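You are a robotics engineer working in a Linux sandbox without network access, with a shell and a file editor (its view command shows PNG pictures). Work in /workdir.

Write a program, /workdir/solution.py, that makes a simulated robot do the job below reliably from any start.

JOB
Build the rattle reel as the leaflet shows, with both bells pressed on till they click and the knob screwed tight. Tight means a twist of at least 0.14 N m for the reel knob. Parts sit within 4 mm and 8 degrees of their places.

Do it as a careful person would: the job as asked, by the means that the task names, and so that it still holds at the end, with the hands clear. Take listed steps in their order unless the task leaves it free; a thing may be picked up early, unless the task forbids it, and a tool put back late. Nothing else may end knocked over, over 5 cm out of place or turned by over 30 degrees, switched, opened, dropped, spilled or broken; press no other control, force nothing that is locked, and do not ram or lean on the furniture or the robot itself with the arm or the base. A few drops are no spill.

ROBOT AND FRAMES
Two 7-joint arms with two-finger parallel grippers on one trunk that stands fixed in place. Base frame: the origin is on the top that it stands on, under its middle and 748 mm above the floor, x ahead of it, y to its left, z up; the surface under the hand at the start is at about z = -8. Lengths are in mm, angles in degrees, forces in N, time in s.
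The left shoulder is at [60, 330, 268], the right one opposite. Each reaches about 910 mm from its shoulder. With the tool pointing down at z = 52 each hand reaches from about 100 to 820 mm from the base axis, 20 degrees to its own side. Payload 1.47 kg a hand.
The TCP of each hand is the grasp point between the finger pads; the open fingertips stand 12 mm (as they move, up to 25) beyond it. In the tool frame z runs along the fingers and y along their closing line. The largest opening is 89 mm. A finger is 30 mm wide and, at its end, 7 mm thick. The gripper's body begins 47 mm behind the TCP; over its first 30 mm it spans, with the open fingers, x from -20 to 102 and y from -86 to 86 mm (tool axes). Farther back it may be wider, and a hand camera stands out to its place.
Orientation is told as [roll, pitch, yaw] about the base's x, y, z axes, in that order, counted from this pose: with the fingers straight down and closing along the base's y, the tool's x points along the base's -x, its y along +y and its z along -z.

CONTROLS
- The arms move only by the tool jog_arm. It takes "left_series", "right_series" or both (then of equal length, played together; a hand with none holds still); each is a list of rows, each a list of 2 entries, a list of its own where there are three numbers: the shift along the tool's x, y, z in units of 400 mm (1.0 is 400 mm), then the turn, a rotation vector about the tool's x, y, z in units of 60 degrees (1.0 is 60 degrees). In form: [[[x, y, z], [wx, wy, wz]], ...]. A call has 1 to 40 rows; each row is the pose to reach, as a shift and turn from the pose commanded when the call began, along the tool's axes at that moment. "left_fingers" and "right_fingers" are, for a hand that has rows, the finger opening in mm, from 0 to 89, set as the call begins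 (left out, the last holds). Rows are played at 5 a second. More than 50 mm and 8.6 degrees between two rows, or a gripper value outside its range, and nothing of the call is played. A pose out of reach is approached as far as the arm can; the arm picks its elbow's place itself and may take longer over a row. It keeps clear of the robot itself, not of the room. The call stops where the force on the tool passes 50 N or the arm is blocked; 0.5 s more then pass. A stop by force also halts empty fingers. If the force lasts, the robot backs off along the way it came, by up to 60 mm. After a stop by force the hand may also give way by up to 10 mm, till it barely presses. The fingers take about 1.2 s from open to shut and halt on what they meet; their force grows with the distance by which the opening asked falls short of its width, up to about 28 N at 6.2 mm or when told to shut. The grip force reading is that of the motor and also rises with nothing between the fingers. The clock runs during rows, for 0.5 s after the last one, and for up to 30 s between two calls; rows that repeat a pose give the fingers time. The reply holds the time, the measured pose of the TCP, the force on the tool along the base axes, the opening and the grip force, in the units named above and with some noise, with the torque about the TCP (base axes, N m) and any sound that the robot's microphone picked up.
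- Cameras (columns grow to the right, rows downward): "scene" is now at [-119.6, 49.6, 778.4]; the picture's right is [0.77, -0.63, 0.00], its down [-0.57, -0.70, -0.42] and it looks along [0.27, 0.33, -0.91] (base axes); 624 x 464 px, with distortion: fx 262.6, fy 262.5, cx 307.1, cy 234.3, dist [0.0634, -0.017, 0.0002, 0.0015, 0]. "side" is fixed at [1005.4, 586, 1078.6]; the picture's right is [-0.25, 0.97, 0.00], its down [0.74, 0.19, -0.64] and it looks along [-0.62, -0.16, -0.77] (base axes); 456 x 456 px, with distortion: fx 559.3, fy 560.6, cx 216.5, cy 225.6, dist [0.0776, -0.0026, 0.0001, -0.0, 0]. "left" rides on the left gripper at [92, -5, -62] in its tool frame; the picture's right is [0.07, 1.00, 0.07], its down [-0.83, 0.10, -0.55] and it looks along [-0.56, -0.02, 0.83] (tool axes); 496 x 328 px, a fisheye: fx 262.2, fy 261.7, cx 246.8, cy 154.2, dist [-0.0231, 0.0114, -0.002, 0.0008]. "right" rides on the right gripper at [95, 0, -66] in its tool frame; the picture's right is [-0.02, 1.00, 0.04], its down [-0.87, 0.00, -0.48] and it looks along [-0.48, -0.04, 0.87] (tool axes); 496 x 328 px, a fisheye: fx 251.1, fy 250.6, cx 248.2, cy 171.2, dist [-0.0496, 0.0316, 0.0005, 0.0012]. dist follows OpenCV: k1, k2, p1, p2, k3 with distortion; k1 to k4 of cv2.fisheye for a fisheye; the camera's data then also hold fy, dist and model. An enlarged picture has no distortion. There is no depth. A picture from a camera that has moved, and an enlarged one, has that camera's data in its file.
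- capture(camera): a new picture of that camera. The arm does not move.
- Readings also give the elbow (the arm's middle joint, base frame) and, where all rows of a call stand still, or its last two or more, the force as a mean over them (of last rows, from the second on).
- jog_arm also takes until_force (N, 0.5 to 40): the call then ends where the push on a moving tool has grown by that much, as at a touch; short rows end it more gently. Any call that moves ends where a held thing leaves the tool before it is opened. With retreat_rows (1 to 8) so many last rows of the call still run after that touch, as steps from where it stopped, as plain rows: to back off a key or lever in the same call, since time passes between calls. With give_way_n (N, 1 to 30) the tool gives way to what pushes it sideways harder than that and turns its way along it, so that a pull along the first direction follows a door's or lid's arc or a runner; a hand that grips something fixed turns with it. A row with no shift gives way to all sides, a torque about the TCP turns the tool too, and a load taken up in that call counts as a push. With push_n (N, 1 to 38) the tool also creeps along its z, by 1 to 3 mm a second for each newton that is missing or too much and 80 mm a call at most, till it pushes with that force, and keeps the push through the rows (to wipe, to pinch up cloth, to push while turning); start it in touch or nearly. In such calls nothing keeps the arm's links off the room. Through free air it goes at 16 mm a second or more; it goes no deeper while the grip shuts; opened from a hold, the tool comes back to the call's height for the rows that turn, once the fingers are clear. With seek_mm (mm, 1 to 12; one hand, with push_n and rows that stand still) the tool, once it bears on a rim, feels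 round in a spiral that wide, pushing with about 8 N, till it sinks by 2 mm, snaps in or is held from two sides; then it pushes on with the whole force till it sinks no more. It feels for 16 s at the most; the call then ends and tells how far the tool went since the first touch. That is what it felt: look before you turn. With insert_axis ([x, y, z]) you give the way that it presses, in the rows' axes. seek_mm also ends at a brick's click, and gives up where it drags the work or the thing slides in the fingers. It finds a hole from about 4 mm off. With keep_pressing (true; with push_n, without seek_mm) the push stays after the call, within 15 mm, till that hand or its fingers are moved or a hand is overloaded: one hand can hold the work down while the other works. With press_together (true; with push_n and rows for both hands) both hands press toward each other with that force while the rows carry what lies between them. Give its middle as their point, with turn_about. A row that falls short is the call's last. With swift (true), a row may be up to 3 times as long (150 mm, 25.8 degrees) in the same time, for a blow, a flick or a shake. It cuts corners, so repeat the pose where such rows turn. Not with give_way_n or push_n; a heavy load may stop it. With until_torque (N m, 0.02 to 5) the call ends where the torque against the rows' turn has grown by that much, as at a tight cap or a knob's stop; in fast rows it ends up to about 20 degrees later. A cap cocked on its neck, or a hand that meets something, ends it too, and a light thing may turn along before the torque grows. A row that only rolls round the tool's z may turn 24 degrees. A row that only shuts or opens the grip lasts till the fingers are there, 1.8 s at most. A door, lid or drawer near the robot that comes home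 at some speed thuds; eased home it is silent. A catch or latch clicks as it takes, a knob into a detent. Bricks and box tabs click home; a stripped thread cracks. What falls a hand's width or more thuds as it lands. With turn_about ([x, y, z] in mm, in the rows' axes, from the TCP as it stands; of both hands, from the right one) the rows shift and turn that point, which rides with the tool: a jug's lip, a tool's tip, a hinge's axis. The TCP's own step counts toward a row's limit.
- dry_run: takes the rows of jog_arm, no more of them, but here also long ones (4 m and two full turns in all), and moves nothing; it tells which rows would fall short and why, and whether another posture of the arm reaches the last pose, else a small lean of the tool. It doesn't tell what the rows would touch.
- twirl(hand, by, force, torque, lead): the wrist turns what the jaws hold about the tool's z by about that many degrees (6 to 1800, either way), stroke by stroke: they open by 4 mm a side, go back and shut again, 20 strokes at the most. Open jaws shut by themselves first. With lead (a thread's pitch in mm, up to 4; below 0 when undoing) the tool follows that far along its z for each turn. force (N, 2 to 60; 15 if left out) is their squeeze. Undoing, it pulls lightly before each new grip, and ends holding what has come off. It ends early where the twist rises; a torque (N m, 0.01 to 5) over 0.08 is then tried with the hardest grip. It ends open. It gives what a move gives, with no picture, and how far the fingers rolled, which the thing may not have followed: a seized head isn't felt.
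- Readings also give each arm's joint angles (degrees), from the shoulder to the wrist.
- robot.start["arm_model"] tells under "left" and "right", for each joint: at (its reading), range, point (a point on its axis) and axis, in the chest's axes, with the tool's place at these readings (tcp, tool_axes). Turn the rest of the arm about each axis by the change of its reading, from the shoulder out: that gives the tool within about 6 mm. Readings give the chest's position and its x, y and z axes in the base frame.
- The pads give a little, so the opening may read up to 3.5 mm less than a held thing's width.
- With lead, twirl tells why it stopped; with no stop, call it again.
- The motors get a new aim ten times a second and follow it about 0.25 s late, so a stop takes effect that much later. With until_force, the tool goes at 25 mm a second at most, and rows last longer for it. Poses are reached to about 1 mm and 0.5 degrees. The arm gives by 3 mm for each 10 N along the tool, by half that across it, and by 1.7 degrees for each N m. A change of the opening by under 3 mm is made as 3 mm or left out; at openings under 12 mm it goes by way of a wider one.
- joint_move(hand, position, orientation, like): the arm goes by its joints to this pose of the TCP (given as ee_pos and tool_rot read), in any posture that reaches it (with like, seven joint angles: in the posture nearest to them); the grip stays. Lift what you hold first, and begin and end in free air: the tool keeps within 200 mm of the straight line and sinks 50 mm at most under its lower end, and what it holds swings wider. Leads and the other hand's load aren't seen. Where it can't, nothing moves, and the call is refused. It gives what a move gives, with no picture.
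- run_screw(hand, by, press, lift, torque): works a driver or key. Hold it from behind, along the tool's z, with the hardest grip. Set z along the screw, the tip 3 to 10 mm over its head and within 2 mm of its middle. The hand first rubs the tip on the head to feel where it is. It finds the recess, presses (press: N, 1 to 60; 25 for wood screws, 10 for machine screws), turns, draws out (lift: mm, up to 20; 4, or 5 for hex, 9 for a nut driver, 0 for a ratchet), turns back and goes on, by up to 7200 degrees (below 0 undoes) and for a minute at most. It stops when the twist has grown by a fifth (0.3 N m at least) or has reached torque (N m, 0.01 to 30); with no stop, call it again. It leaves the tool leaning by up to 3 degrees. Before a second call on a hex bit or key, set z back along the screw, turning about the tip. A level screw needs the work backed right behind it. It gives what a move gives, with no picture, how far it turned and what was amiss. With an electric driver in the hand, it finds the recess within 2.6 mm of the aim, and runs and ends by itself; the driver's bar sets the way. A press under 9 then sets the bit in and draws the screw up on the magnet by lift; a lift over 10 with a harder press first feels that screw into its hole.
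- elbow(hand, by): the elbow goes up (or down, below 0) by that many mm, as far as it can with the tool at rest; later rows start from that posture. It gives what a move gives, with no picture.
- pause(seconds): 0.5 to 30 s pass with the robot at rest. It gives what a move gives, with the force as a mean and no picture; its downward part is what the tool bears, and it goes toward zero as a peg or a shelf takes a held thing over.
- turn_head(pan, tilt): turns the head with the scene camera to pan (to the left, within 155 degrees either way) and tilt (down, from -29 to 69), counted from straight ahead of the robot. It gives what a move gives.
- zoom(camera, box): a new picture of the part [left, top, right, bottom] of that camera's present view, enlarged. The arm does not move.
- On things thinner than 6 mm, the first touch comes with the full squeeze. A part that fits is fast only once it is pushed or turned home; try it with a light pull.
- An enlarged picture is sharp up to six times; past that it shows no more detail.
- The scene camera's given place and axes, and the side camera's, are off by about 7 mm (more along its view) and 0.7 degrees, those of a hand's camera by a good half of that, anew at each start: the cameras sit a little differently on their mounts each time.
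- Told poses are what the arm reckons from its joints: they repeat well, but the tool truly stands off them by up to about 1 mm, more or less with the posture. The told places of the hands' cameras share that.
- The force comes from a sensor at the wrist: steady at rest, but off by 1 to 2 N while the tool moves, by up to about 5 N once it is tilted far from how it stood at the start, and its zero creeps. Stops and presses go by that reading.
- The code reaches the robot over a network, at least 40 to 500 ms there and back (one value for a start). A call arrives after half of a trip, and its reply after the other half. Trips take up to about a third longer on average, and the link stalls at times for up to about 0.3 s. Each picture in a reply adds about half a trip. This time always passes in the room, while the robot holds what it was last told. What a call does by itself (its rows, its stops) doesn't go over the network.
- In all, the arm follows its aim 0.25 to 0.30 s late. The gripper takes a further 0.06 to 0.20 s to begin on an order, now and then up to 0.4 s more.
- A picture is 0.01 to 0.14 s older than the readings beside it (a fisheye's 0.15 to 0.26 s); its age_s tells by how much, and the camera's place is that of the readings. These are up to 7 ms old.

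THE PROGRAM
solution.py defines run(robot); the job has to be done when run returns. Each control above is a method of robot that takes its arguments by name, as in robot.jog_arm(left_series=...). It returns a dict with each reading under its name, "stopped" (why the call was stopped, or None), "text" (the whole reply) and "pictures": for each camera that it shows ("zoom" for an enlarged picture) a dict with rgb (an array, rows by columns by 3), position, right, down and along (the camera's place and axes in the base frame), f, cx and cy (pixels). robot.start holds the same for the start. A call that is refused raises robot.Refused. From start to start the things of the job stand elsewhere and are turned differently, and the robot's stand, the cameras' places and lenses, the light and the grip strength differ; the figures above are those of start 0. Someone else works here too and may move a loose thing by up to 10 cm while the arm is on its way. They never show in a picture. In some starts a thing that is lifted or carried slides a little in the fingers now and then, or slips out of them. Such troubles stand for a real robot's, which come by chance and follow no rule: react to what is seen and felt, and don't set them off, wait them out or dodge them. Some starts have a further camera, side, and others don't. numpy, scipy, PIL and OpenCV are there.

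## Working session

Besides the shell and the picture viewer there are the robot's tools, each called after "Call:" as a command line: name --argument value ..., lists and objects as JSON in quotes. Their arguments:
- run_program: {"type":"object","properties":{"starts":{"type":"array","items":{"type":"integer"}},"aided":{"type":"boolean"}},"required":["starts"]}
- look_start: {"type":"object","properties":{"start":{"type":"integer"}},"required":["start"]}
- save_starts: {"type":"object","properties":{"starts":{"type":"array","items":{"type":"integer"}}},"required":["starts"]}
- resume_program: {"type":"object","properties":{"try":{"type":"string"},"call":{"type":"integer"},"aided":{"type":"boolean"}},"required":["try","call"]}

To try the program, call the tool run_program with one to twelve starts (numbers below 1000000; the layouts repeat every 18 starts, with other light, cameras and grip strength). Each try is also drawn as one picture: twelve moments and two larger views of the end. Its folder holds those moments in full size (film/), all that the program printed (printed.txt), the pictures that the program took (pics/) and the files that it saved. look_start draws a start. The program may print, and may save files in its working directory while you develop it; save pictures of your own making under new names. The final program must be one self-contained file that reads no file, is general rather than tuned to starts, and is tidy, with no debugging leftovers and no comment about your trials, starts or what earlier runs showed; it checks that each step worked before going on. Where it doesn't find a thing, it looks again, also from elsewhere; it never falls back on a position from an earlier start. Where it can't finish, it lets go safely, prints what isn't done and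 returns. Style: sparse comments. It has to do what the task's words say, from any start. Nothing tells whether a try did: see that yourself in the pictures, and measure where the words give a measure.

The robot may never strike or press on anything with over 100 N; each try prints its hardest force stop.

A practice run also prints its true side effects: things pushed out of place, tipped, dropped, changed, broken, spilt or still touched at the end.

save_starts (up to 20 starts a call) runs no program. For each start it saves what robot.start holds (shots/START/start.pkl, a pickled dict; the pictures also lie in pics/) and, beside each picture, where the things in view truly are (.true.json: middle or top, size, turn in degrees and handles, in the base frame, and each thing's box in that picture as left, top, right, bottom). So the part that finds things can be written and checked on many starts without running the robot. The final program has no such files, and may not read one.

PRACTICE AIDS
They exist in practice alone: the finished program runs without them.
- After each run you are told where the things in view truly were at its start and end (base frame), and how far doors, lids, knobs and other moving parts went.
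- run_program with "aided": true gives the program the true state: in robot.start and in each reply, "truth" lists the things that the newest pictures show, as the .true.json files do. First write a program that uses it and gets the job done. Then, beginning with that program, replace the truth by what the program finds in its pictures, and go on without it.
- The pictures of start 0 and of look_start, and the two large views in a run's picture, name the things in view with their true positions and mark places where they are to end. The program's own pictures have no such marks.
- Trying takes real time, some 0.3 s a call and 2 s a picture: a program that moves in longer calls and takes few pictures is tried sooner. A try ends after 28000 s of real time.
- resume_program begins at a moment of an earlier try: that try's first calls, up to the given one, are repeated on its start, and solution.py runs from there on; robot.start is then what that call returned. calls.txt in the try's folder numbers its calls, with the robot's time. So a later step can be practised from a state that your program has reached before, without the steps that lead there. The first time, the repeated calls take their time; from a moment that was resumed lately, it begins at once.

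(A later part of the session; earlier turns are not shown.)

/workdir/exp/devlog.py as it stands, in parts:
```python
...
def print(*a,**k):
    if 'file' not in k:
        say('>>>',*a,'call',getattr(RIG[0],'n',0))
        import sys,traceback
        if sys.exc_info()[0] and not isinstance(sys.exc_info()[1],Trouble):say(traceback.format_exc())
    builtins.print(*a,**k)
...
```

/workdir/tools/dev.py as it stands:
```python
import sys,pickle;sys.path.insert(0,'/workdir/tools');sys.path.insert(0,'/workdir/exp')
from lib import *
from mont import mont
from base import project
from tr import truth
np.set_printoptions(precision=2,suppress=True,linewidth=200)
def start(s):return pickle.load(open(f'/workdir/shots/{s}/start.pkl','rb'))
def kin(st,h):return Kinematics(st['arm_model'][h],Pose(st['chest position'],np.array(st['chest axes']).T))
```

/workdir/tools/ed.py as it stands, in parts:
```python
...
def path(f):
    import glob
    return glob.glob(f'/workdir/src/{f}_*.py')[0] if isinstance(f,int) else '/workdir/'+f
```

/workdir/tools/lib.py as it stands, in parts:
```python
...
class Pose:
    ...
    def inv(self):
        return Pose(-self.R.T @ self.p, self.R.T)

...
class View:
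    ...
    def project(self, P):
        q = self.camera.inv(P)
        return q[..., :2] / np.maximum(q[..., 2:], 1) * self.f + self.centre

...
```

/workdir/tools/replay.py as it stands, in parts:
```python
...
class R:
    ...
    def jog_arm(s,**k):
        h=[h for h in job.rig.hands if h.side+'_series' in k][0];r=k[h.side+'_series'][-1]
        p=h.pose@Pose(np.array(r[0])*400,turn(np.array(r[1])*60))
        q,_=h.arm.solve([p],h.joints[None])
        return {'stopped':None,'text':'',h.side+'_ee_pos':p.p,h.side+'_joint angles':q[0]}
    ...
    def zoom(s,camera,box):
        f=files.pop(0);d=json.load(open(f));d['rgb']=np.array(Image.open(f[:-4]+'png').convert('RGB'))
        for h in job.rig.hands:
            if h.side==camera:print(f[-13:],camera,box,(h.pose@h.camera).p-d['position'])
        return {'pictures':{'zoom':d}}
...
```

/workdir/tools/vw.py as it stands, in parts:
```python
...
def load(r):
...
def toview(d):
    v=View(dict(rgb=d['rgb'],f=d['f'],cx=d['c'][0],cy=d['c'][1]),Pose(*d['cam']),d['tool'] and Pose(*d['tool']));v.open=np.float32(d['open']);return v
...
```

View /workdir/runs/051_start267/film.png

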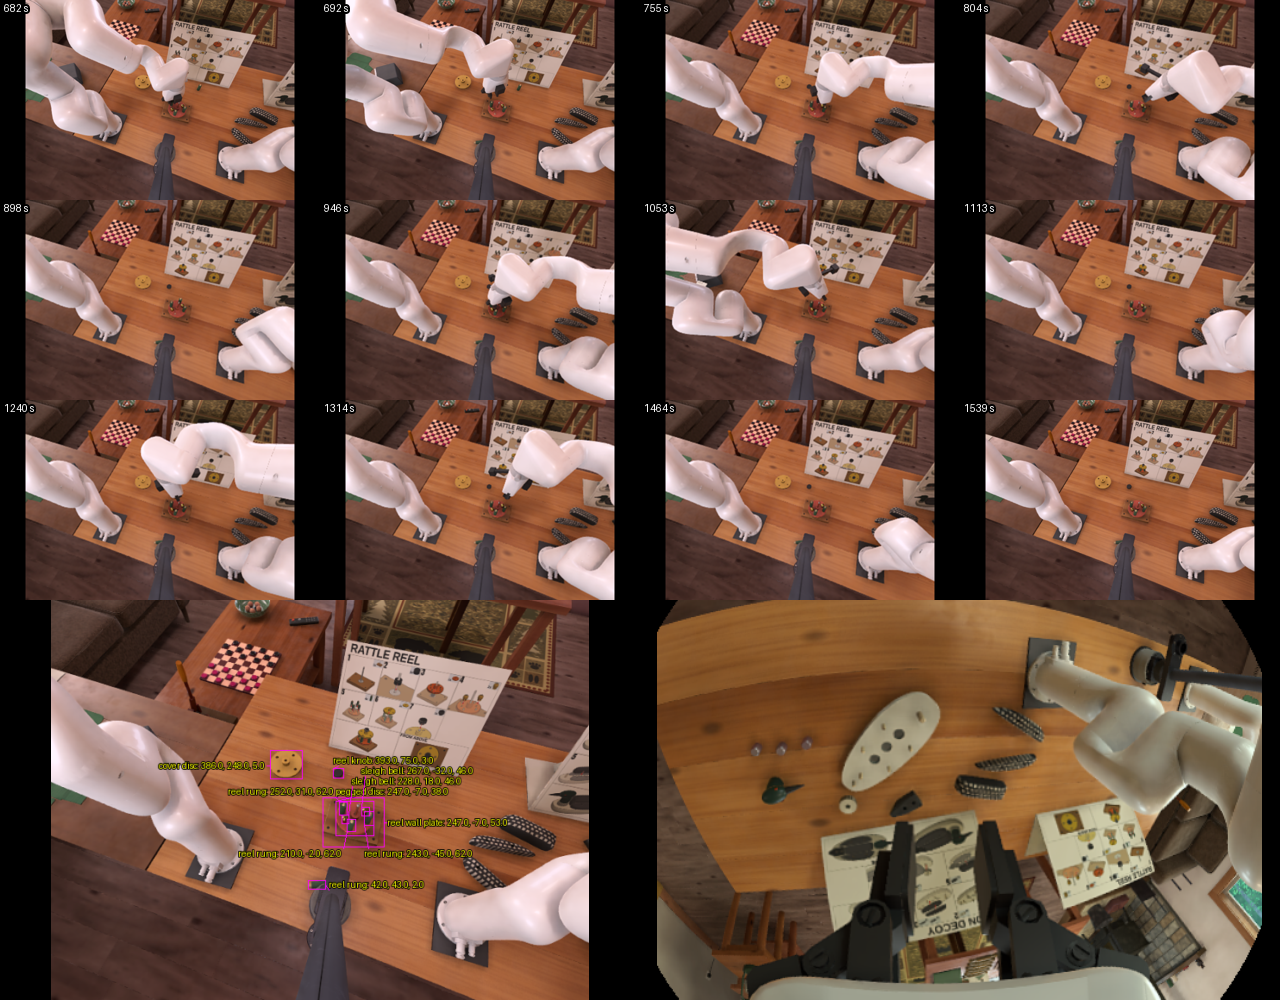

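```bash
cd /workdir && cat src/45_room.py && sed -n 1,330p src/60_hand.py
```

```text
# ---------------------------------------------------------------- what stands about

# How high other things on the table are taken to be: as a rule, and where the hand has to come down beside them by feel.
CLUTTER_HEIGHT, RIM_HEIGHT = 70, 30


class Part:
    def __init__(self, shape, pose, merit=1.0):
        self.shape, self.pose, self.merit = shape, pose, merit
        self.fitted, self.astray, self.fast, self.mute = False, False, shape not in (BELL, COVER, KNOB), 0


class Room:
    """The table's height and the kit's size are first guesses until the plate has been measured."""

    def __init__(self, pan):
        self.table, self.size, self.pan = -5.0, 0.98, pan
        self.parts, self.leaflets, self.feet = [], [], []
        self.clutter, self.clutter_height = None, CLUTTER_HEIGHT

    def width(self, shape, hold):
        return (WIDTH[shape] if abs(hold.R[2, 1]) < 0.7 else shape.height) * self.size

    def spot(self, point):
        return np.r_[point[:2], self.table]

    def floors(self, point, spare=0):
        """The heights of the table and of what stands on it under the point."""
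        heights = [self.table]
        for part in self.parts:
            x, y, _ = abs(part.pose.inv(point)) / self.size
            beyond = max(x - PLATE.board[0], y - PLATE.board[1]) if part.shape is PLATE else np.hypot(x, y) - PEGGED.radius
            if part.fitted and part.shape in DECK and beyond < spare:
                heights.append(part.pose.p[2] + DECK[part.shape] * self.size)
        return [z for i, z in enumerate(heights) if all(abs(z - other) > 3 for other in heights[:i])]

    def foot(self, part):
        return part.pose(part.shape.hull() * self.size)[:, 2].min()

    def middle(self, part):
        return part.pose(part.shape.middle * self.size)

    def mast_distance(self, P):
        P = P @ turn(Z * self.pan)
        foot = box_distance(np.stack([norm(P[..., :2]), P[..., 2]], -1), (0, 0), (56, 75))
        bracket = box_distance(P, (-19, 0, 90), (93, 27, 18))
        return np.minimum(np.minimum(foot, bracket), line_distance(P, 100 * Z, 760 * Z - 130 * X) - 28)

    def distances(self, P, skip=()):
        """From the points to each thing on the table in turn."""
        yield self.mast_distance(P)
        yield np.min([box_distance(P, foot, half) for foot in self.feet for half in ((76, 70, 16), (73, 64, 95))], 0)
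        for leaflet in self.leaflets:
            Q = leaflet.inv(P)
            yield np.maximum(box_distance(Q, (0, 102, 0), (222, 104, 280)), Q @ [0, -0.87, 0.5] - 6)
        for part in self.parts:
            if part not in skip:
                gap = norm(P - part.pose.p) - np.hypot(part.shape.radius, part.shape.height)
                near = gap < 60
                gap[near] = part.shape.distance(part.pose.inv(P[near]) / self.size) * self.size
                yield gap
        if self.clutter:
            gap = P[..., 2] - self.table - self.clutter_height
            near = gap < 60
            gap[near] = np.maximum(gap[near], self.clutter.query(P[near][:, :2])[0] - 3)
            yield gap


# ---------------------------------------------------------------- moving a hand

# Departures from the plain posture: the elbow swung aside.
ELBOWS = np.array([[0, 0, 0, 0, 0, 0, 0], [40, 0, -45, 0, 0, 0, 0], [-40, 0, 45, 0, 0, 0, 0]])
PARKED = np.array([-140.0, 12, 55, 55, -8, 130, 0])
PACE = np.array([1, 1, 1, 1, 1.5, 1.5, 3])


class Trouble(Exception):
    """A step didn't work out."""


class NoWay(Trouble):
    """The arm can't get there."""


class Stuck(Trouble):
    """All known ways have been tried."""


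class Slipped(Trouble):
    """The fingers don't hold the part."""


def camera_pose(picture):
    return Pose(picture['position'], turn(rotvec(np.array([picture[k] for k in ('right', 'down', 'along')]).T)))


class Rig:
    """The robot and its newest readings."""

    def __init__(self, robot):
        self.robot, self.state, self.clicks = robot, dict(robot.start), 0
        self.room = Room(self.state['head pan, tilt'][0])
        self.hands = left, right = Hand(self, 'left'), Hand(self, 'right')
        left.other, right.other = right, left
        self.room.feet = [hand.arm.shoulder * [1, 1, 0] for hand in self.hands]

    def call(self, name, **arguments):
        try:
            reply = getattr(self.robot, name)(**arguments)
        except self.robot.Refused as refusal:
            raise Trouble(f'{name} was refused: {refusal}') from refusal
        self.state.update(reply)
        self.clicks += any(sound in str(reply.get('heard')) for sound in ('snap', 'click'))
        return reply

    def send(self, options, hands=None):
        """Takes the handier arm to the best of its options (costs and postures); returns the hand and which it was."""
        offers = [(cost + hand.effort(q), q, hand) for hand in hands or self.hands for cost, q in [options(hand)]]
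        for cost, q, hand in sorted(offers, key=lambda offer: offer[0].min()):
            if (which := hand.visit(cost, q)) is not None:
                return hand, which
        raise NoWay('neither hand gets there')

    def mask(self, view, spare):
        """Covers the arms and the mast in a picture."""
        pole = np.linspace(100 * Z, 480 * Z - 75 * X, 20)
        mast = np.vstack([[0, 0, 25, 56], np.linspace([-95, 0, 90, 32], [58, 0, 90, 32], 8), np.c_[pole, [24] * 20]])
        balls = [(mast[:, :3] @ turn(Z * self.room.pan).T, mast[:, 3])]
        for hand in self.hands:
            (P,), r = hand.arm.balls(hand.joints[None], hand.balls(hand.opening))
            far = norm(P - view.camera.p) > (200 if norm(hand.pose.p - view.camera.p) < 150 else 0)
            balls.append((P[far], r[far]))
        for foot in self.room.feet:
            view.cover(foot + grid(1, 2) * np.add((74, 60, 0), spare))
        for P, r in balls:
            for p, radius in zip(P, r):
                ray = p - view.camera.p
                rim = compass(np.arange(0, 360, 30)) @ swing(Z, ray).T
                view.cover(p + (1.05 * radius + spare * (0.4 + norm(ray) / 2000)) * rim)


class Hand:
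    def __init__(self, rig, side):
        self.rig, self.room, self.side, self.other = rig, rig.room, side, None
        chest = Pose(rig.state['chest position'], np.array(rig.state['chest axes']).T)
        self.arm = Kinematics(rig.state['arm_model'][side], chest)
        self.lens = rig.state['pictures'][side]
        self.camera = self.pose.inv @ camera_pose(self.lens)
        self.mount, self.calibrated = Pose(), False
        self.aim, self.shut = self.pose, False
        self.load, self.grip, self.shown = None, None, None
        self.shunned, self.reluctance = [], 0
        self.tare()

    def read(self, name):
        return np.array(self.rig.state[f'{self.side}_{name}'], float)

    @property
    def pose(self):
        return Pose(self.read('ee_pos'), Rotation.from_euler('xyz', self.read('tool_rot'), degrees=True).as_matrix() @ DOWN)

    @property
    def joints(self):
        return self.read('joint angles')

    @property
    def opening(self):
        return float(self.read('opening'))

    @property
    def parked(self):
        return abs(self.joints - PARKED)[:6].max() < 15

    @property
    def force(self):
        return self.read('wrist_force') - self.idle[0]

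    @property
    def push(self):
        return self.force[2]

    @property
    def twist(self):
        return (self.read('torque') - self.idle[1])[2]

    def tare(self):
        self.idle, self.lag = (self.read('wrist_force'), self.read('torque')), self.aim.p - self.pose.p

    def jog(self, poses, fingers=None, **options):
        """Plays the poses; tells whether it got to the last."""
        rows = [self.aim.inv @ pose for pose in poses]
        options[f'{self.side}_series'] = [[(row.p / 400).tolist(), (rotvec(row.R) / 60).tolist()] for row in rows]
        if fingers is not None:
            options[f'{self.side}_fingers'], self.shut = float(fingers), fingers == 0
        reply = self.rig.call('jog_arm', **options)
        miss = poses[-1].inv @ self.pose
        arrived = not reply['stopped'] and max(norm(miss.p), norm(rotvec(miss.R))) < 3 + norm(self.read('wrist_force'))
        self.aim = poses[-1] if arrived and 'push_n' not in options else self.pose
        brushed = 'leant on' in reply['text']
        self.shunned += [self.joints] * 2 * brushed
        self.check_load()
        return arrived and not brushed

    def check_load(self):
        if self.load and abs(self.opening + 0.8 - self.room.width(self.load.shape, self.grip.inv)) > 3:
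            part, self.load = self.load, None
            part.pose, part.astray = Pose(self.room.spot((self.pose @ self.grip).p)), True
            raise Slipped(f'the {part.shape.name} is not in the fingers')

    def line(self, goal, step=20, **options):
        """Goes straight to the goal, easing in and out; tells whether it got there."""
        shift, spin = goal.p - self.aim.p, rotvec(goal.R @ self.aim.R.T)
        rows = int(min(39, 1 + np.pi / 2 * max(norm(shift) / step, norm(spin) / 8)))
        shares = (1 - np.cos(np.pi * np.r_[1:rows + 1, rows] / rows)) / 2
        return self.jog([Pose(self.aim.p + a * shift, turn(a * spin) @ self.aim.R) for a in shares], **options)

    def shift(self, by, step=20, **options):
        return self.line(self.aim + by, step, **options)

    def settle(self, goal, within=0.35):
        for _ in range(4):
            miss = goal.p - self.pose.p
            if norm(miss * [1, 1, 0.6]) < within:
                break
            if norm(miss) > 6:
                raise Trouble('the arm fell short')
            self.shift(0.85 * miss)

    def bear(self, force, spot):
        """The shift that brings the tool nearer to pushing down with this force, right over the spot."""
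        return 0.8 * (spot - self.pose.p) * [1, 1, 0] - Z * np.clip((force - self.push) / 3, -3, 2)

    def relax(self):
        """Stops pushing, and stays where it is."""
        self.line(Pose(self.pose.p + self.lag, self.aim.R), 3)

    def lower(self, goal, within=0.5):
        """Goes straight down on the goal; tells whether the way was free."""
        self.line(goal + Z * (self.aim.p[2] - goal.p[2]))
        if not self.line(goal + 2 * Z, 7, until_force=5):
            return False
        self.settle(goal, within)
        self.tare()
        return True

    def roll_room(self, way):
        """How far the wrist can roll clockwise (1) or back (-1)."""
        steps, sign = np.arange(0, 360, 10), way * np.sign(self.arm.axes[6] @ self.arm.tool.axis)
        q = self.joints + np.outer(sign * steps, np.eye(7)[6])
        cost = self.crowding(q, gripper_balls(self.opening), [p for p in self.room.parts if p.fitted], passing=True)
        return steps[max(0, np.argmin(np.isfinite(cost) & (sign * q[:, 6] < self.arm.high[6] - 15)) - 1)]

    def fingers(self, opening):
        self.jog([self.aim], opening)

    def balls(self, opening):
        balls = gripper_balls(opening)
        if self.load:
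            hull = self.grip(self.load.shape.hull() * self.room.size)
            balls = np.vstack([balls, np.c_[hull, np.full(len(hull), 2.0)]])
        return balls

    def crowding(self, q, tool_balls, skip=(), passing=False):
        """How near each posture comes to things: 0 is clear of all, inf is touching. In passing it may start too near."""
        P, r = self.arm.balls(q, tool_balls)
        base, wrist = slice(0, 10), np.r_[19:len(ARM_BALLS), len(ARM_BALLS) + np.flatnonzero(tool_balls[:, 3] > 8)]
        own = (norm(P[:, wrist, None] - P[:, None, base]) - r[wrist, None] - r[base]).min((1, 2))
        P, r = P[:, 5:], r[5:]
        other, other_r = self.other.arm.balls(PARKED[None], np.zeros((0, 4)))
        gap, nearest = cKDTree(other[0]).query(P)
        least, ample = np.where(r > 39, 8, r / 8), np.maximum(8 + r, 35 * passing)
        near = [(1 - (d - r - least) / ample).max(1)
                for d in itertools.chain([gap - other_r[nearest] - 10], self.room.distances(P, (*skip, self.load)))]
        above = (P[..., 2] - r - least * (r > 5)).min(1) - self.room.table
        near = np.maximum(np.array(near + [1 - (own - 10) / 40, 1 - 2 * above]), 0)
        return np.where((near > np.maximum(1, passing * near[:, :1] + 0.01)).any(0), np.inf, (near ** 2).sum(0))

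    def strain(self, q):
        stops = np.maximum(0, 1 - self.arm.margin(q) / [25, 15, 25, 15, 25, 15, 35]) ** 2
        straight = np.maximum(0, 1 - abs(q[:, [3, 5]] - [22, 0]) / [20, 25]) ** 2
        return 4 * stops.sum(1) + 4 * straight.sum(1) + 0.3 * ((q[:, [2, 4]] / 60) ** 2).sum(1)

    def appraise(self, tracks, opening, skip=()):
        """For each track (a few tool poses in a row) its cost, and the best posture to begin it in."""
        seeds = np.array([self.arm.facing(heading(t[0](-200 * Z) - self.arm.shoulder)) for t in tracks])
        q, first = (seeds[:, None] + ELBOWS).reshape(-1, 7), None
        cost = np.zeros(len(q))
        for stage in zip(*tracks):
            live = np.flatnonzero(cost < np.inf)
            if len(live):
                new, reached = self.arm.solve([stage[i // len(ELBOWS)] for i in live], q[live])
                reached &= first is None or abs(new - q[live]).max(1) < 60
                q[live], cost[live[~reached]] = new, np.inf
                live = live[reached]
            if len(live):
                here = self.strain(q[live]) + 3 * self.crowding(q[live], gripper_balls(opening), skip)
                cost[live] += here / len(tracks[0]) ** 0.5
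            first = q.copy() if first is None else first
        best = np.arange(len(tracks)) * len(ELBOWS) + cost.reshape(len(tracks), -1).argmin(1)
        return cost[best], first[best]

    def effort(self, q, start=None):
        """The small cost of getting to these postures."""
        way = (abs(q - (self.joints if start is None else start)) / PACE).max(-1)
        spite = 4 * sum((abs(q - bad) / PACE).max(-1) < 15 for bad in self.shunned) ** 2
        return way / 150 + spite + (start is None) * (0.5 * self.parked + (not self.calibrated) * (1 + self.reluctance))

    def leg_cost(self, a, b):
        span = (abs(b - a) / PACE).max()
        near = self.crowding(np.linspace(a, b, int(span / 2) + 3), self.balls(self.opening), passing=True)
        return 1 + span / 50 + 2 * near[1:-1].sum()

    def travel(self, goal):
        """Goes by the joints to a posture, through higher ones where things are in the way."""
        ends = np.array([self.joints, goal])
        if goal is PARKED:
            ends[1, 6] = ends[0, 6]
        else:
            self.other.park()
        if abs(ends[0] - ends[1]).max() < 0.3:
            return
        raised, reached = self.arm.solve([self.arm.pose(q) + h * Z for h in (60, 130, 250) for q in ends], np.tile(ends, (3, 1)))
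        plain = np.linspace(*ends, 4) * [1, 0, 0, 0, 0, 0, 1] + self.arm.facing(0, -25, 115)
        stops = np.vstack([ends, raised[reached], plain])
        cost = 1 + (abs(stops[:, None] - stops) / PACE).max(2) / 50
        known, here, balks = set(), 0, 0
        while here != 1:
            total, before = dijkstra(cost, indices=1, return_predecessors=True)
            if total[here] == np.inf or balks > 3:
                self.shunned.append(goal)
                raise NoWay('no free way for the arm')
            route = [here]
            while route[-1] != 1:
                route.append(before[route[-1]])
            new = {tuple(sorted(leg)) for leg in zip(route, route[1:])} - known
            known |= new
            for i, j in new:
                cost[i, j] = cost[j, i] = self.leg_cost(stops[i], stops[j])
            if not new:
                try:
                    self.joint_move(self.joints, stops[route[1]])
                    here = route[1]
                except Trouble:
                    cost[here, route[1]] = cost[route[1], here] = np.inf
                    balks += 1 + (route[1] == 1)
                    if abs(self.joints - stops[here]).max() > 20:
                        self.joint_move(self.joints, stops[here])
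                self.check_load()

    def joint_move(self, start, q):
        tcp = self.arm.balls(np.linspace(start, q, 20), np.zeros((1, 4)))[0][:, -1]
        strays = line_distance(tcp, tcp[0], tcp[-1]).max() > 130 or tcp[:, 2].min() < tcp[[0, -1], 2].min() - 30
        if strays or abs(q - start).max() > 140:
            self.joint_move(start, (start + q) / 2)
            return self.joint_move((start + q) / 2, q)
        pose = self.arm.pose(q)
        self.rig.call('joint_move', hand=self.side, position=pose.p.tolist(), like=q.tolist(),
                      orientation=Rotation.from_matrix(pose.R @ DOWN).as_euler('xyz', degrees=True).tolist())
        self.aim = self.pose
        if norm(self.pose.p - pose.p) > 8:
            raise Trouble('the arm was stopped on its way')

    def visit(self, cost, q):
        """Goes to the cheapest of the postures that it finds a way to; returns which, if any."""
        for _ in range(5):
            if cost[best := cost.argmin()] < np.inf:
                with contextlib.suppress(NoWay):
                    self.travel(q[best])
                    return best
                cost = np.where((abs(q - q[best]) / PACE).max(1) < 12, np.inf, cost)

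    def park(self):
        if not self.parked:
            self.travel(PARKED)

    def look(self, point, radius):
        """An enlarged picture of what lies within `radius` of the point, with the fingers masked."""
        tool, lens = self.pose, self.lens
        ray = (tool @ self.mount @ self.camera).inv(point)
        extent = np.array(lens['rgb'].shape[1::-1])
        half = np.clip(lens['f'] * np.arctan(radius / norm(ray)), 25, extent[1] / 2)
        centre = [lens['cx'], lens['cy']] + lens['f'] * np.radians(angle(ray, Z)) * unit(ray[:2])
        centre = np.clip(centre, half, extent - half)
        box = [int(a) for a in (*(centre - half), *(centre + half))]
        picture = self.rig.call('zoom', camera=self.side, box=box)['pictures']['zoom']
        view = View(picture, tool @ self.mount @ tool.inv @ camera_pose(picture), tool)
        y, tip, spare = self.opening / 2, finger_tip(self.opening), 1 if self.calibrated else 6
        finger = (-spare, spare), (8 + spare, spare), (14 + spare, -10), (30, -60), (-spare, -60)
        for side in (-1, 1):
            view.cover(tool([(x, side * (y + out), tip + z) for x in (-16 - spare, 16 + spare) for out, z in finger]))
        view.cover(tool(list(itertools.product((-30, 30), (-58, 58), (-45, -58)))))
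        return view
```

```bash
cd /workdir && cat src/40_finding.py; cat tools/vw.py; cat tools/ed.py
```

```text
# ---------------------------------------------------------------- finding things on the table

MAP_CORNER, MAP_SIZE = np.array([-100, 900]), (900, 1800)
FLAT = [3, 3, 0, 0, 0, 8]


def round_kernel(radius):
    return cv2.getStructuringElement(cv2.MORPH_ELLIPSE, (2 * radius + 1,) * 2)


def peaks(image, apart, least, most):
    rows, columns = np.nonzero((image > least) & (image == cv2.dilate(image, np.ones((apart, apart)))))
    return np.c_[columns, rows][np.argsort(-image[rows, columns])[:most]]


def looks_like(shape, view, pose, size, glint=0.3):
    """Whether the colours within the shape's outline, and those round it, suit it."""
    paint, ground = view.patches(view.rgb, shape, pose, size)
    if min(len(paint), len(ground)) < 20:
        return False
    (r, g, b), (wood, *_) = np.median(paint, 0) + 8, np.median(ground, 0) + 8
    if shape in (SPACER, KNOB):
        return r < 0.65 * wood and 0.85 * g < r < 1.7 * g and b > 0.5 * r
    if shape is RUNG:
        return r < 0.7 * wood and g > 0.8 * r and g * g > 1.15 * r * b
    if shape is BELL:
        return r > g > 1.8 * b and np.ptp(np.percentile(np.log(paint[:, 1] + 20), [8, 92])) > glint
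    if shape is PEGGED:
        return r > 1.35 * g
    return shape is PLATE or 0.9 * g < r < 1.65 * g and g > 1.25 * b


def paleness(rgb):
    rgb = cv2.medianBlur(np.uint8(rgb), 5) + np.float32(10)
    return rgb[..., 2] / rgb[..., :2].max(2)


def leaflet_points(across, up):
    """Points of a leaflet's face, given from the middle of its foot; it leans back by 30 degrees."""
    across, up = (a.ravel() for a in np.meshgrid(across, up))
    return np.c_[across, 0.5 * up, 0.866 * up]


def find_leaflets(view, table):
    """The poses of the standing leaflets: printed, colourless faces with table in front of them."""
    pale, blue = paleness(view.rgb), cv2.medianBlur(view.rgb[..., 2], 5) + 10
    wood = view.project(grid(150, 20) + 300 * X)
    paper = np.minimum((pale - np.median(sample(pale, wood)) - 0.1) / 0.1, (pale - 0.55) / 0.1)
    paper = np.minimum(paper, (blue / np.percentile(blue, 88) - 0.5) / 0.1).clip(-1, 1) * view.open
    face = leaflet_points(np.linspace(-195, 195, 9), np.linspace(12, 280, 6))
    rim = np.vstack([leaflet_points(np.linspace(-195, 195, 12), [-16]), leaflet_points([-228, 228], np.linspace(12, 280, 6))])
    points = np.vstack([face, rim])
    weights = np.r_[np.where(face[:, 2] < 20, 2.0, 1.0), [-1.5] * len(rim)]
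    weights /= abs(weights).sum()
    shifts = np.mgrid[0:1000:25, -1000:1001:25, 0:1].reshape(3, -1).T + table * Z
    leaflets = []
    for _ in range(2):
        best = (0, Pose())
        coarse = (5, [leaflets[0].yaw] if leaflets else range(-200, 21, 8), shifts)
        for sigma, yaws, moves in [coarse] + [(1 + k, np.arange(-5, 6) * k, grid(30 * k, 5 * k)) for k in (1.2, 0.4)]:
            soft, begin, tries = blur(paper, sigma), best[1], []
            for yaw in yaws:
                pose = begin @ Pose(R=turn(Z * yaw))
                score = sample(soft, view.project(pose(points) + moves[:, None])) @ weights
                tries.append((score.max(), pose + moves[score.argmax()]))
            best = max(tries, key=lambda t: t[0])
        if best[0] > 0.2:
            leaflets.append(best[1])
            view.paint(paper, best[1](leaflet_points([-260, 260], [-40, 350])), -1)
    return leaflets


class Overhead(View):
    """Pictures from one place, redrawn as if taken straight down, at a pixel to each mm of the table."""

    def __init__(self, views, table):
        eye = views[0].camera.p
        self.table, camera = table, Pose(eye, np.diag([1, -1, -1]))
        lens = dict(f=eye[2] - table, cx=eye[0] - MAP_CORNER[0], cy=MAP_CORNER[1] - eye[1])
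        rays = camera.R @ np.array([[1, 0, -lens['cx']], [0, 1, -lens['cy']], [0, 0, lens['f']]])
        rgb, shown = np.zeros(MAP_SIZE[::-1] + (3,), np.float32), np.zeros(MAP_SIZE[::-1], np.float32)
        columns, rows = np.meshgrid(*map(np.arange, MAP_SIZE), sparse=True)
        for v in views:
            H = np.array([[v.f, 0, v.centre[0]], [0, v.f, v.centre[1]], [0, 0, 1]]) @ v.camera.R.T @ rays
            frame = blur(np.pad(np.ones_like(v.open[8:-8, 8:-8]), 8), 3)
            part, share, free = (cv2.warpPerspective(a, H, MAP_SIZE, flags=cv2.INTER_LINEAR | cv2.WARP_INVERSE_MAP)
                                 for a in (v.rgb, frame, v.open))
            share *= H[2, 0] * columns + H[2, 1] * rows + H[2, 2] > 0
            rgb += share[..., None] * (part - rgb)
            shown += share * (free - shown)
        super().__init__(dict(lens, rgb=rgb), camera)
        self.open *= shown > 0.8
        tone = np.log(cv2.medianBlur(np.uint8(rgb), 5) + np.float32(25))
        self.busy = cv2.morphologyEx(tone, cv2.MORPH_GRADIENT, round_kernel(2)).max(2)

    def spot(self, uv, height=0.0):
        """The place on the table under what shows at this pixel from this height."""
        ray = self.camera.R @ np.r_[uv - self.centre, self.f]
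        return self.camera.p + ray * (1 - height / self.f) - height * Z

    def rings(self, radius, height, most):
        radius *= self.f / (self.f - height)
        x, y = np.meshgrid(*[np.arange(-int(radius) - 6, int(radius) + 7)] * 2)
        band = np.exp(-((np.hypot(x, y) - radius) / (1 + 0.03 * radius)) ** 2 + 2j * np.arctan2(y, x))
        band /= abs(band).sum()
        score = sum(cv2.filter2D(self.grain(2)[..., i], -1, k) for i, k in enumerate((band.real, band.imag)))
        return peaks(score, 41, 0.25, most)

    def specks(self):
        """Small dark or glinting things with calm table round them."""
        tone = np.log(cv2.pyrDown(self.rgb[..., :2]) + 25)
        free = cv2.pyrDown(self.open)
        dark = cv2.morphologyEx(tone, cv2.MORPH_BLACKHAT, round_kernel(12)).max(2) * free
        ring = np.float32(round_kernel(22) - np.pad(round_kernel(15), 7))
        unrest, seen = (cv2.filter2D(a, -1, ring) for a in (cv2.pyrDown(np.float32(self.busy > 0.15)) * free, free))
        score = blur(dark, 3) * (free > 0.99) * (blur(cv2.pyrDown(self.busy), 5) > 0.1)
        return [2 * uv for uv in peaks(score, 17, 0.18, 300) if unrest[uv[1], uv[0]] < 0.3 * seen[uv[1], uv[0]]]

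    def merit(self, fit):
        """A bell mirrors the table, so less of its outline shows; it is told by its glints on a calm ground."""
        doubt = 0.1 * (1 - self.shows(fit.pose(fit.shape.hull() * fit.size)))
        if fit.shape is not BELL:
            return fit.score - doubt - 0.11 * (fit.pose.tilt > 45)
        within, around = (np.r_[busy, 0.1] for busy in self.patches(self.busy, BELL, fit.pose, fit.size))
        return 0.42 + 0.3 * fit.score - doubt + 0.12 * np.log((np.median(within) + 0.01) / (np.percentile(around, 88) + 0.01))

    def identify(self, kinds, uv, size, growth):
        """The best fit among these (shape, tilt) for the thing at this pixel, if there is any."""
        fits = []
        for shape, tilt in kinds:
            spot = self.spot(uv, 10 if tilt or shape in DISCS else shape.middle[2])
            sizes = size + growth * np.array([-1, 0, 1]) if growth and shape.period else [size]
            tries = [(*self.search(shape, shape.rests(tilt, spot, s), s, 4.5 if shape.period else 4 + shape.height / 4)[0], s)
                     for s in sizes]
            score, pose, grown = max(tries, key=lambda t: t[0])
            if score > (0.12 if shape in DISCS else 0.2) and looks_like(shape, self, pose, grown):
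                fits.append(Fit(shape, self, pose, grown, FLAT, growth=growth / 2))
                if shape in DISCS and fits[-1].score < 0.52 and not growth:
                    fits.append(self.aslant(shape, spot, size, 12))
        return max(fits, key=self.merit, default=None)

    def parts(self, kinds, size, growth):
        """All things of these kinds. Each is covered once it is found."""
        found, small = [], (SPACER, KNOB, RUNG, BELL)

        def nearest(point):
            return min((norm((point - p.pose(p.shape.middle))[:2]) for p in found), default=np.inf)

        for shapes, clues in (([PLATE], lambda: self.rings(20 * size, 17, 6)), (DISCS, lambda: self.rings(53.5 * size, 10, 6)),
                              (small, self.specks), (small, lambda: [uv for uv in self.specks() if nearest(self.spot(uv)) < 70])):
            wanted = [kind for kind in kinds if kind[0] in shapes]
            for uv in clues() if wanted else ():
                fit = self.open[uv[1], uv[0]] and self.identify(wanted, uv, size, growth)
                if fit and self.merit(fit) > 0.52 and nearest(fit.pose(fit.shape.middle)) > 18:
                    found.append(Part(fit.shape, fit.pose, min(self.merit(fit), 0.9)))
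                    self.cover(fit.pose(np.vstack([fit.shape.hull(4), Z * (fit.shape.height + 8)]) * fit.size))
        return found

    def clutter(self):
        """Sharp edges of things that haven't the colour of wood."""
        pale = paleness(self.rgb)
        calm = (self.busy < 0.1) & (self.open > 0)
        wood = np.percentile(pale[calm], 35) if calm.any() else 0.4
        return (self.busy > 0.4) & (pale > max(wood + 0.15, 0.55))


import sys;sys.path.insert(0,'/workdir/tools')
from dev import *
import glob
def load(r):
    f=open(glob.glob(f'/workdir/runs/{r}/views.pkl')[-1],'rb');V=[]
    while 1:
        try:d=pickle.load(f)
        except Exception:break
        V+=d if isinstance(d,list) else[d]
    for d in V:
        if d['rgb'].ndim<3:d['rgb']=cv2.imdecode(d['rgb'],1);d['open']=cv2.imdecode(d['open'],0)>0
    return V
def toview(d):
    v=View(dict(rgb=d['rgb'],f=d['f'],cx=d['c'][0],cy=d['c'][1]),Pose(*d['cam']),d['tool'] and Pose(*d['tool']));v.open=np.float32(d['open']);return v
def draw(d,tag=''):
    im=np.uint8(d['rgb']*(.6+.4*d['open'][...,None]))[:,:,::-1].copy();best={}
    for m in d['marks']:
        if m[0] not in best or m[3]>best[m[0]][3]:best[m[0]]=m
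    for m in best.values():
        for uv,w in zip(m[1],m[2]):cv2.circle(im,np.int32(uv.round()),1,(255,255,0) if w>.4 else(255,0,255),-1)
    cv2.putText(im,tag+' '+' '.join(f'{m[0][:4]} {m[3]:.2f}' for m in best.values()),(3,18),0,.6,(255,255,255),2);return im
if __name__=='__main__':
    # vw.py cols width run:idx,idx run:idx ...
    ims=[]
    for a in sys.argv[3:]:
        r,ii=a.split(':');V=load(r)
        ims+=[draw(V[i],f"{r.split('start')[-1]}:{i}") for i in eval('['+ii+']')]
    mont(ims,'/tmp/a.png',int(sys.argv[1]),int(sys.argv[2]))
def sub(f,a,b):
    f=path(f);s=open(f).read();assert s.count(a)==1,(f,a,s.count(a));open(f,'w').write(s.replace(a,b))
def between(f,a,b,new):
    f=path(f);s=open(f).read();i=s.index(a);j=s.index(b,i) if b else len(s);open(f,'w').write(s[:i]+new+s[j:])
def path(f):
    import glob
    return glob.glob(f'/workdir/src/{f}_*.py')[0] if isinstance(f,int) else '/workdir/'+f
```

```bash
cd /workdir && cat > /tmp/q.py <<'E'
import sys;sys.path.insert(0,'/workdir/tools')
from vw import *
V=load('051_start267')
for i,d in enumerate(V[:130]):
    v=toview(d);p=np.array([42,43,2.]);
    if v.camera.inv(p)[2]<=0: continue
    uv=v.project(p);h,w=d['open'].shape
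    if 0<uv[0]<w and 0<uv[1]<h: print(i,uv.round(),d['open'][int(uv[1]),int(uv[0])],d['rgb'].shape,v.camera.p.round())
E
python /tmp/q.py
```

```text
0 [314. 330.] False (458, 624, 3) [-98.  17. 779.]
2 [600. 280.] False (458, 624, 3) [-98.  17. 779.]
4 [ 49. 280.] False (458, 624, 3) [-98.  17. 779.]
5 [143. 857.] False (1800, 900, 3) [-98.  17. 779.]
6 [163.  81.] True (496, 496, 3) [218.  17. 452.]
8 [225. 461.] True (496, 496, 3) [398. -88. 269.]
9 [313. 406.] True (496, 496, 3) [405.  -2. 276.]
13 [388. 441.] False (496, 496, 3) [280.  -8. 423.]
14 [ 46. 448.] False (496, 496, 3) [281.  -8. 424.]
15 [137. 856.] False (1800, 900, 3) [280.  -8. 423.]
20 [464. 143.] False (496, 496, 3) [174.  -1. 423.]
21 [128. 127.] False (496, 496, 3) [174.  -1. 423.]
22 [139. 856.] False (1800, 900, 3) [174.  -1. 423.]
25 [453. 469.] False (496, 496, 3) [257. -30. 342.]
29 [ 40. 417.] True (496, 496, 3) [353.  44. 248.]
30 [ 47. 413.] True (496, 496, 3) [355.  44. 249.]
33 [125. 853.] False (1800, 900, 3) [ 772. -134.  397.]
36 [137. 866.] False (1800, 900, 3) [247. 432. 397.]
39 [125. 849.] False (1800, 900, 3) [ 829. -309.  422.]
40 [314. 330.] False (458, 624, 3) [-98.  17. 779.]
42 [600. 280.] False (458, 624, 3) [-98.  17. 779.]
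44 [ 49. 280.] False (458, 624, 3) [-98.  17. 779.]
45 [144. 857.] False (1800, 900, 3) [-98.  17. 779.]
56 [227. 422.] False (496, 496, 3) [300. -42. 423.]
57 [136. 855.] False (1800, 900, 3) [300. -42. 423.]
58 [456. 467.] True (496, 496, 3) [257. -29. 344.]
63 [138. 842.] False (1800, 900, 3) [ 226. -620.  423.]
64 [414. 293.] False (496, 496, 3) [ 36.  81. 423.]
65 [ 75. 288.] False (496, 496, 3) [ 37.  81. 423.]
66 [142. 858.] False (1800, 900, 3) [ 36.  81. 423.]
69 [133. 857.] False (1800, 900, 3) [465.  49. 423.]
70 [314. 330.] False (458, 624, 3) [-98.  17. 779.]
72 [599. 280.] False (458, 624, 3) [-98.  17. 779.]
74 [ 49. 280.] False (458, 624, 3) [-98.  17. 779.]
75 [144. 857.] False (1800, 900, 3) [-98.  17. 779.]
77 [254.   5.] False (496, 496, 3) [167. 308. 421.]
78 [139. 863.] False (1800, 900, 3) [166. 308. 421.]
84 [142. 847.] False (1800, 900, 3) [  30. -392.  422.]
87 [125. 852.] False (1800, 900, 3) [ 830. -178.  423.]
89 [326. 440.] False (496, 496, 3) [ 309. -241.  423.]
90 [136. 851.] False (1800, 900, 3) [ 309. -241.  423.]
91 [356. 446.] False (496, 496, 3) [308.  38. 423.]
92 [ 12. 454.] False (496, 496, 3) [308.  37. 423.]
93 [136. 857.] False (1800, 900, 3) [308.  38. 423.]
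94 [306. 482.] False (496, 496, 3) [156. 367. 422.]
96 [139. 864.] False (1800, 900, 3) [156. 367. 422.]
99 [140. 850.] False (1800, 900, 3) [ 136. -262.  423.]
100 [314. 330.] False (458, 624, 3) [-98.  17. 779.]
102 [599. 280.] False (458, 624, 3) [-98.  17. 779.]
104 [ 49. 280.] False (458, 624, 3) [-98.  17. 779.]
105 [144. 857.] False (1800, 900, 3) [-98.  17. 779.]
108 [134. 852.] False (1800, 900, 3) [ 417. -177.  423.]
111 [455. 466.] True (496, 496, 3) [258. -30. 344.]
114 [132. 862.] False (1800, 900, 3) [521. 283. 424.]
115 [413. 295.] False (496, 496, 3) [192. 147. 386.]
116 [ 74. 291.] False (496, 496, 3) [192. 147. 386.]
117 [138. 860.] False (1800, 900, 3) [192. 147. 386.]
120 [125. 852.] False (1800, 900, 3) [ 772. -157.  396.]
121 [443. 100.] False (496, 496, 3) [217.  22. 424.]
122 [107.  80.] False (496, 496, 3) [217.  22. 424.]
123 [138. 857.] False (1800, 900, 3) [217.  22. 424.]
124 [307. 481.] False (496, 496, 3) [156. 367. 423.]
126 [139. 864.] False (1800, 900, 3) [156. 367. 423.]
128 [386. 180.] False (496, 496, 3) [ 127. -291.  423.]
129 [140. 850.] False (1800, 900, 3) [ 127. -291.  423.]
```

```bash
cd /workdir && python tools/vw.py 3 496 051_start267:6,20,64,115,9,121
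```

```text
(no output)
```

View /tmp/a.png

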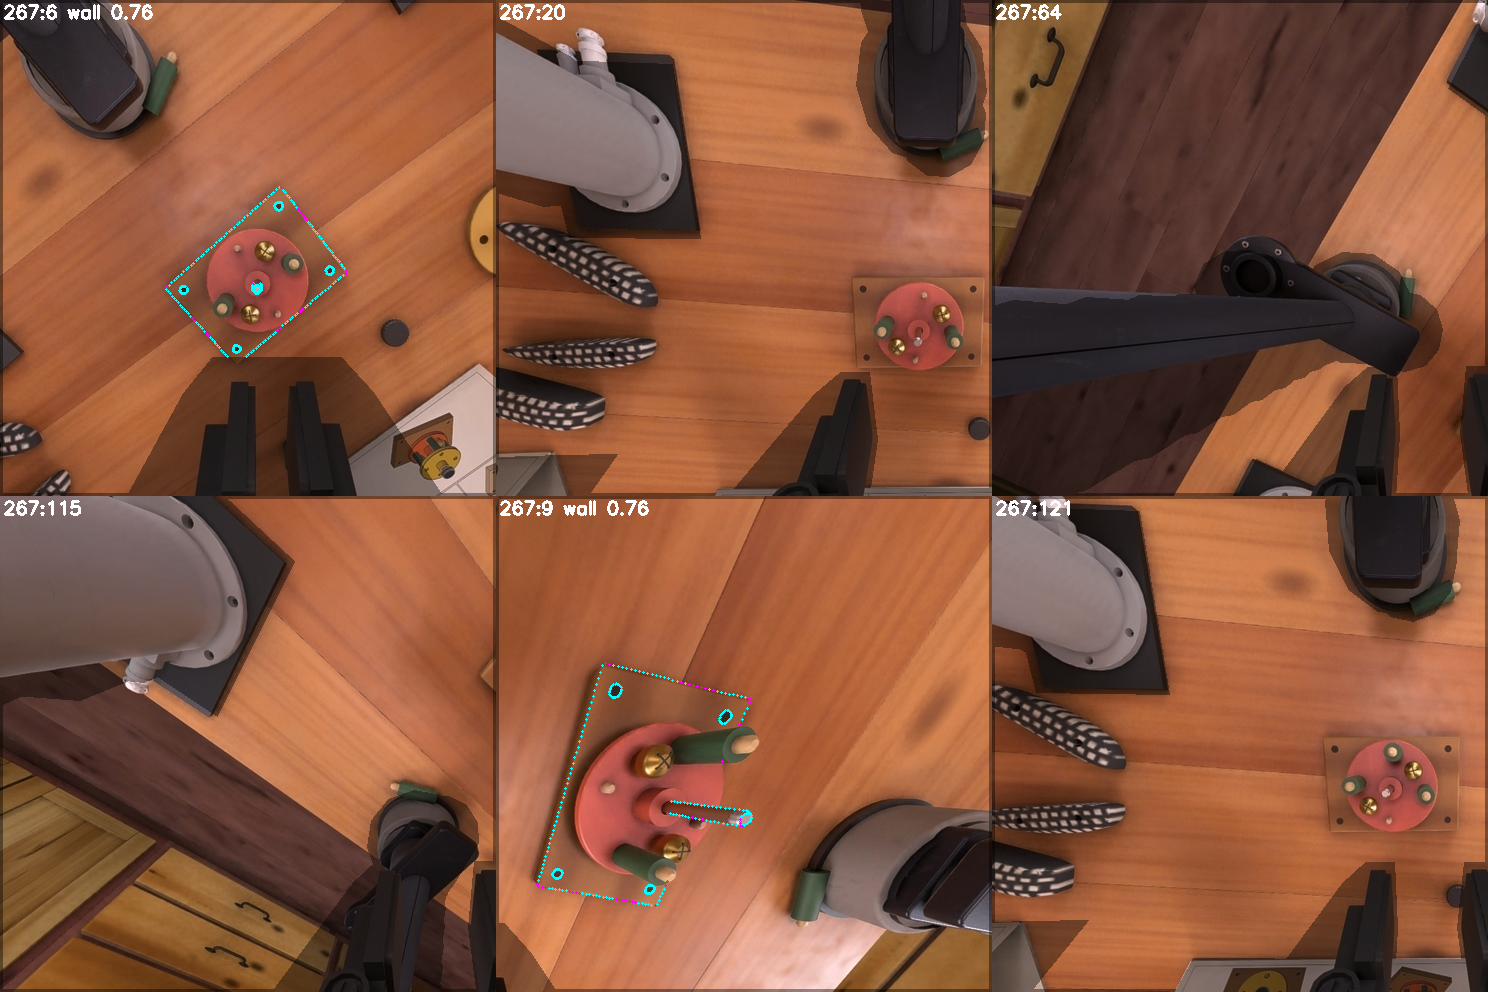

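```bash
cd /workdir; cat exp/probe.py; for r in runs/04[4-9]* runs/050*; do echo $r; cut -c1-260 $r/printed.txt | head -30; done; sed -n 364,374p runs/043_start267/calls.txt | cut -c1-400
```

```text
def run(robot):
    s=robot.start
    for h in('left','right'):print(h,s[h+'_joint angles'],s[h+'_ee_pos'],s[h+'_tool_rot'],s[h+'_opening'])
    print([l for l in s['text'].split('\n') if not l.startswith(('t:','left','right','chest','head'))])
    r=robot.capture(camera='scene')
    print([(t['centre'],t['tilt']) for t in r['truth'] if 'rung' in t['name']])
runs/044_start267
left [74.5, -4.3, 6.6, 141.4, 0.7, 42.9, -99.3] [121.4, -61.2, 118.9] [0.0, 0.0, 0.1] 18.0
right [-136.5, 11.2, 49.6, 55.0, -6.6, 129.9, -129.0] [11.6, -710.5, 516.6] [-8.1, 9.9, -142.0] 10.1
[]
[([240.0, -45.0, 62.0], 0), ([430.0, -108.0, 22.0], 0), ([122.0, -62.0, 97.0], 0), ([209.0, -1.0, 62.0], 0)]
runs/045_start267
left [63.3, -13.7, 5.6, 139.5, 1.3, 54.2, -4.4] [196.8, -25.7, 180.7] [-0.3, 0.0, 107.6] 18.0
right [-136.5, 11.2, 49.6, 55.0, -6.6, 129.9, -129.0] [12.0, -710.6, 516.8] [-8.1, 9.9, -142.0] 10.1
[]
[([240.0, -45.0, 62.0], 0), ([430.0, -108.0, 22.0], 0), ([198.0, -26.0, 159.0], 1), ([209.0, -1.0, 62.0], 0)]
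runs/046_start267
left [53.7, -22.9, 3.1, 137.3, 1.1, 65.5, 91.1] [252.8, 32.5, 240.1] [0.0, 0.2, -145.0] 18.0
right [-136.5, 11.2, 49.6, 55.0, -6.6, 129.9, -129.0] [12.0, -710.6, 516.8] [-8.1, 9.9, -142.0] 10.1
[]
[([240.0, -45.0, 62.0], 0), ([430.0, -108.0, 22.0], 0), ([254.0, 32.0, 218.0], 0), ([209.0, -1.0, 62.0], 0)]
runs/047_start267
left [53.1, -19.0, 3.9, 144.2, 1.3, 54.6, 90.9] [253.2, 31.9, 180.6] [0.1, 0.2, -145.1] 18.0
right [-136.5, 11.2, 49.6, 55.0, -6.6, 129.9, -129.0] [12.0, -710.6, 516.8] [-8.1, 9.9, -142.0] 10.1
[]
[([240.0, -45.0, 62.0], 0), ([430.0, -108.0, 22.0], 0), ([254.0, 32.0, 159.0], 0), ([209.0, -1.0, 62.0], 0)]
runs/048_start267
left [52.1, -7.6, 5.0, 150.9, 1.7, 36.8, 90.5] [253.3, 31.3, 90.1] [-0.1, -0.3, -145.1] 18.0
right [-136.5, 11.2, 49.6, 55.0, -6.6, 129.9, -129.0] [12.0, -710.6, 516.8] [-8.1, 9.9, -142.0] 10.1
[]
[([240.0, -44.0, 62.0], 1), ([430.0, -108.0, 22.0], 0), ([254.0, 31.0, 68.0], 0), ([209.0, 0.0, 62.0], 1)]
runs/049_start267
left [52.0, -6.6, 5.1, 151.2, 1.5, 35.5, 90.7] [253.1, 31.6, 83.5] [-0.2, -0.3, -145.1] 26.8
right [-136.5, 11.2, 49.6, 55.0, -6.6, 129.9, -129.0] [11.8, -710.6, 516.8] [-8.1, 9.9, -142.0] 10.1
[]
[([242.0, -44.0, 62.0], 0), ([430.0, -108.0, 22.0], 0), ([253.0, 31.0, 62.0], 0), ([42.0, 43.0, 2.0], 90)]
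runs/050_start267
left [52.0, -6.6, 5.1, 151.2, 1.5, 35.5, 90.7] [253.1, 31.6, 83.5] [-0.2, -0.3, -145.1] 18.0
right [-136.5, 11.2, 49.6, 55.0, -6.6, 129.9, -129.0] [12.0, -710.7, 516.8] [-8.1, 9.9, -142.0] 10.1
[]
[([242.0, -44.0, 62.0], 0), ([430.0, -108.0, 22.0], 0), ([254.0, 31.0, 62.0], 1), ([42.0, 43.0, 2.0], 90)]
364 673.5 s jog_arm
365 678.1 s jog_arm
366 679.1 s jog_arm
367 680.1 s jog_arm
368 681.1 s jog_arm
369 682.1 s jog_arm
370 684.3 s jog_arm
371 686.1 s jog_arm
372 687.5 s jog_arm
373 690.5 s jog_arm
374 691.5 s jog_arm
```

```bash
cd /workdir && cat > solution.py <<'E'
import numpy as np
from PIL import Image
def run(robot):
    for k in range(9):
        r=robot.jog_arm(left_series=[[[0,0,(1 if k else 0)/400],[0,0,0]]]*2)
        c=robot.zoom(camera='scene',box=[260,180,380,270])
        print(k,r['left_ee_pos'],r['left_wrist_force'],[l for l in r['text'].split('\n') if not l.startswith(('t:','left','right','chest','head'))],[(t['centre'],t['tilt'],t['yaw']) for t in c['truth'] if 'rung' in t['name'] or 'pegged' in t['name']])
E
grep -n "371\|370" runs/043_start267/printed.txt | head
```

```text
(no output)
```

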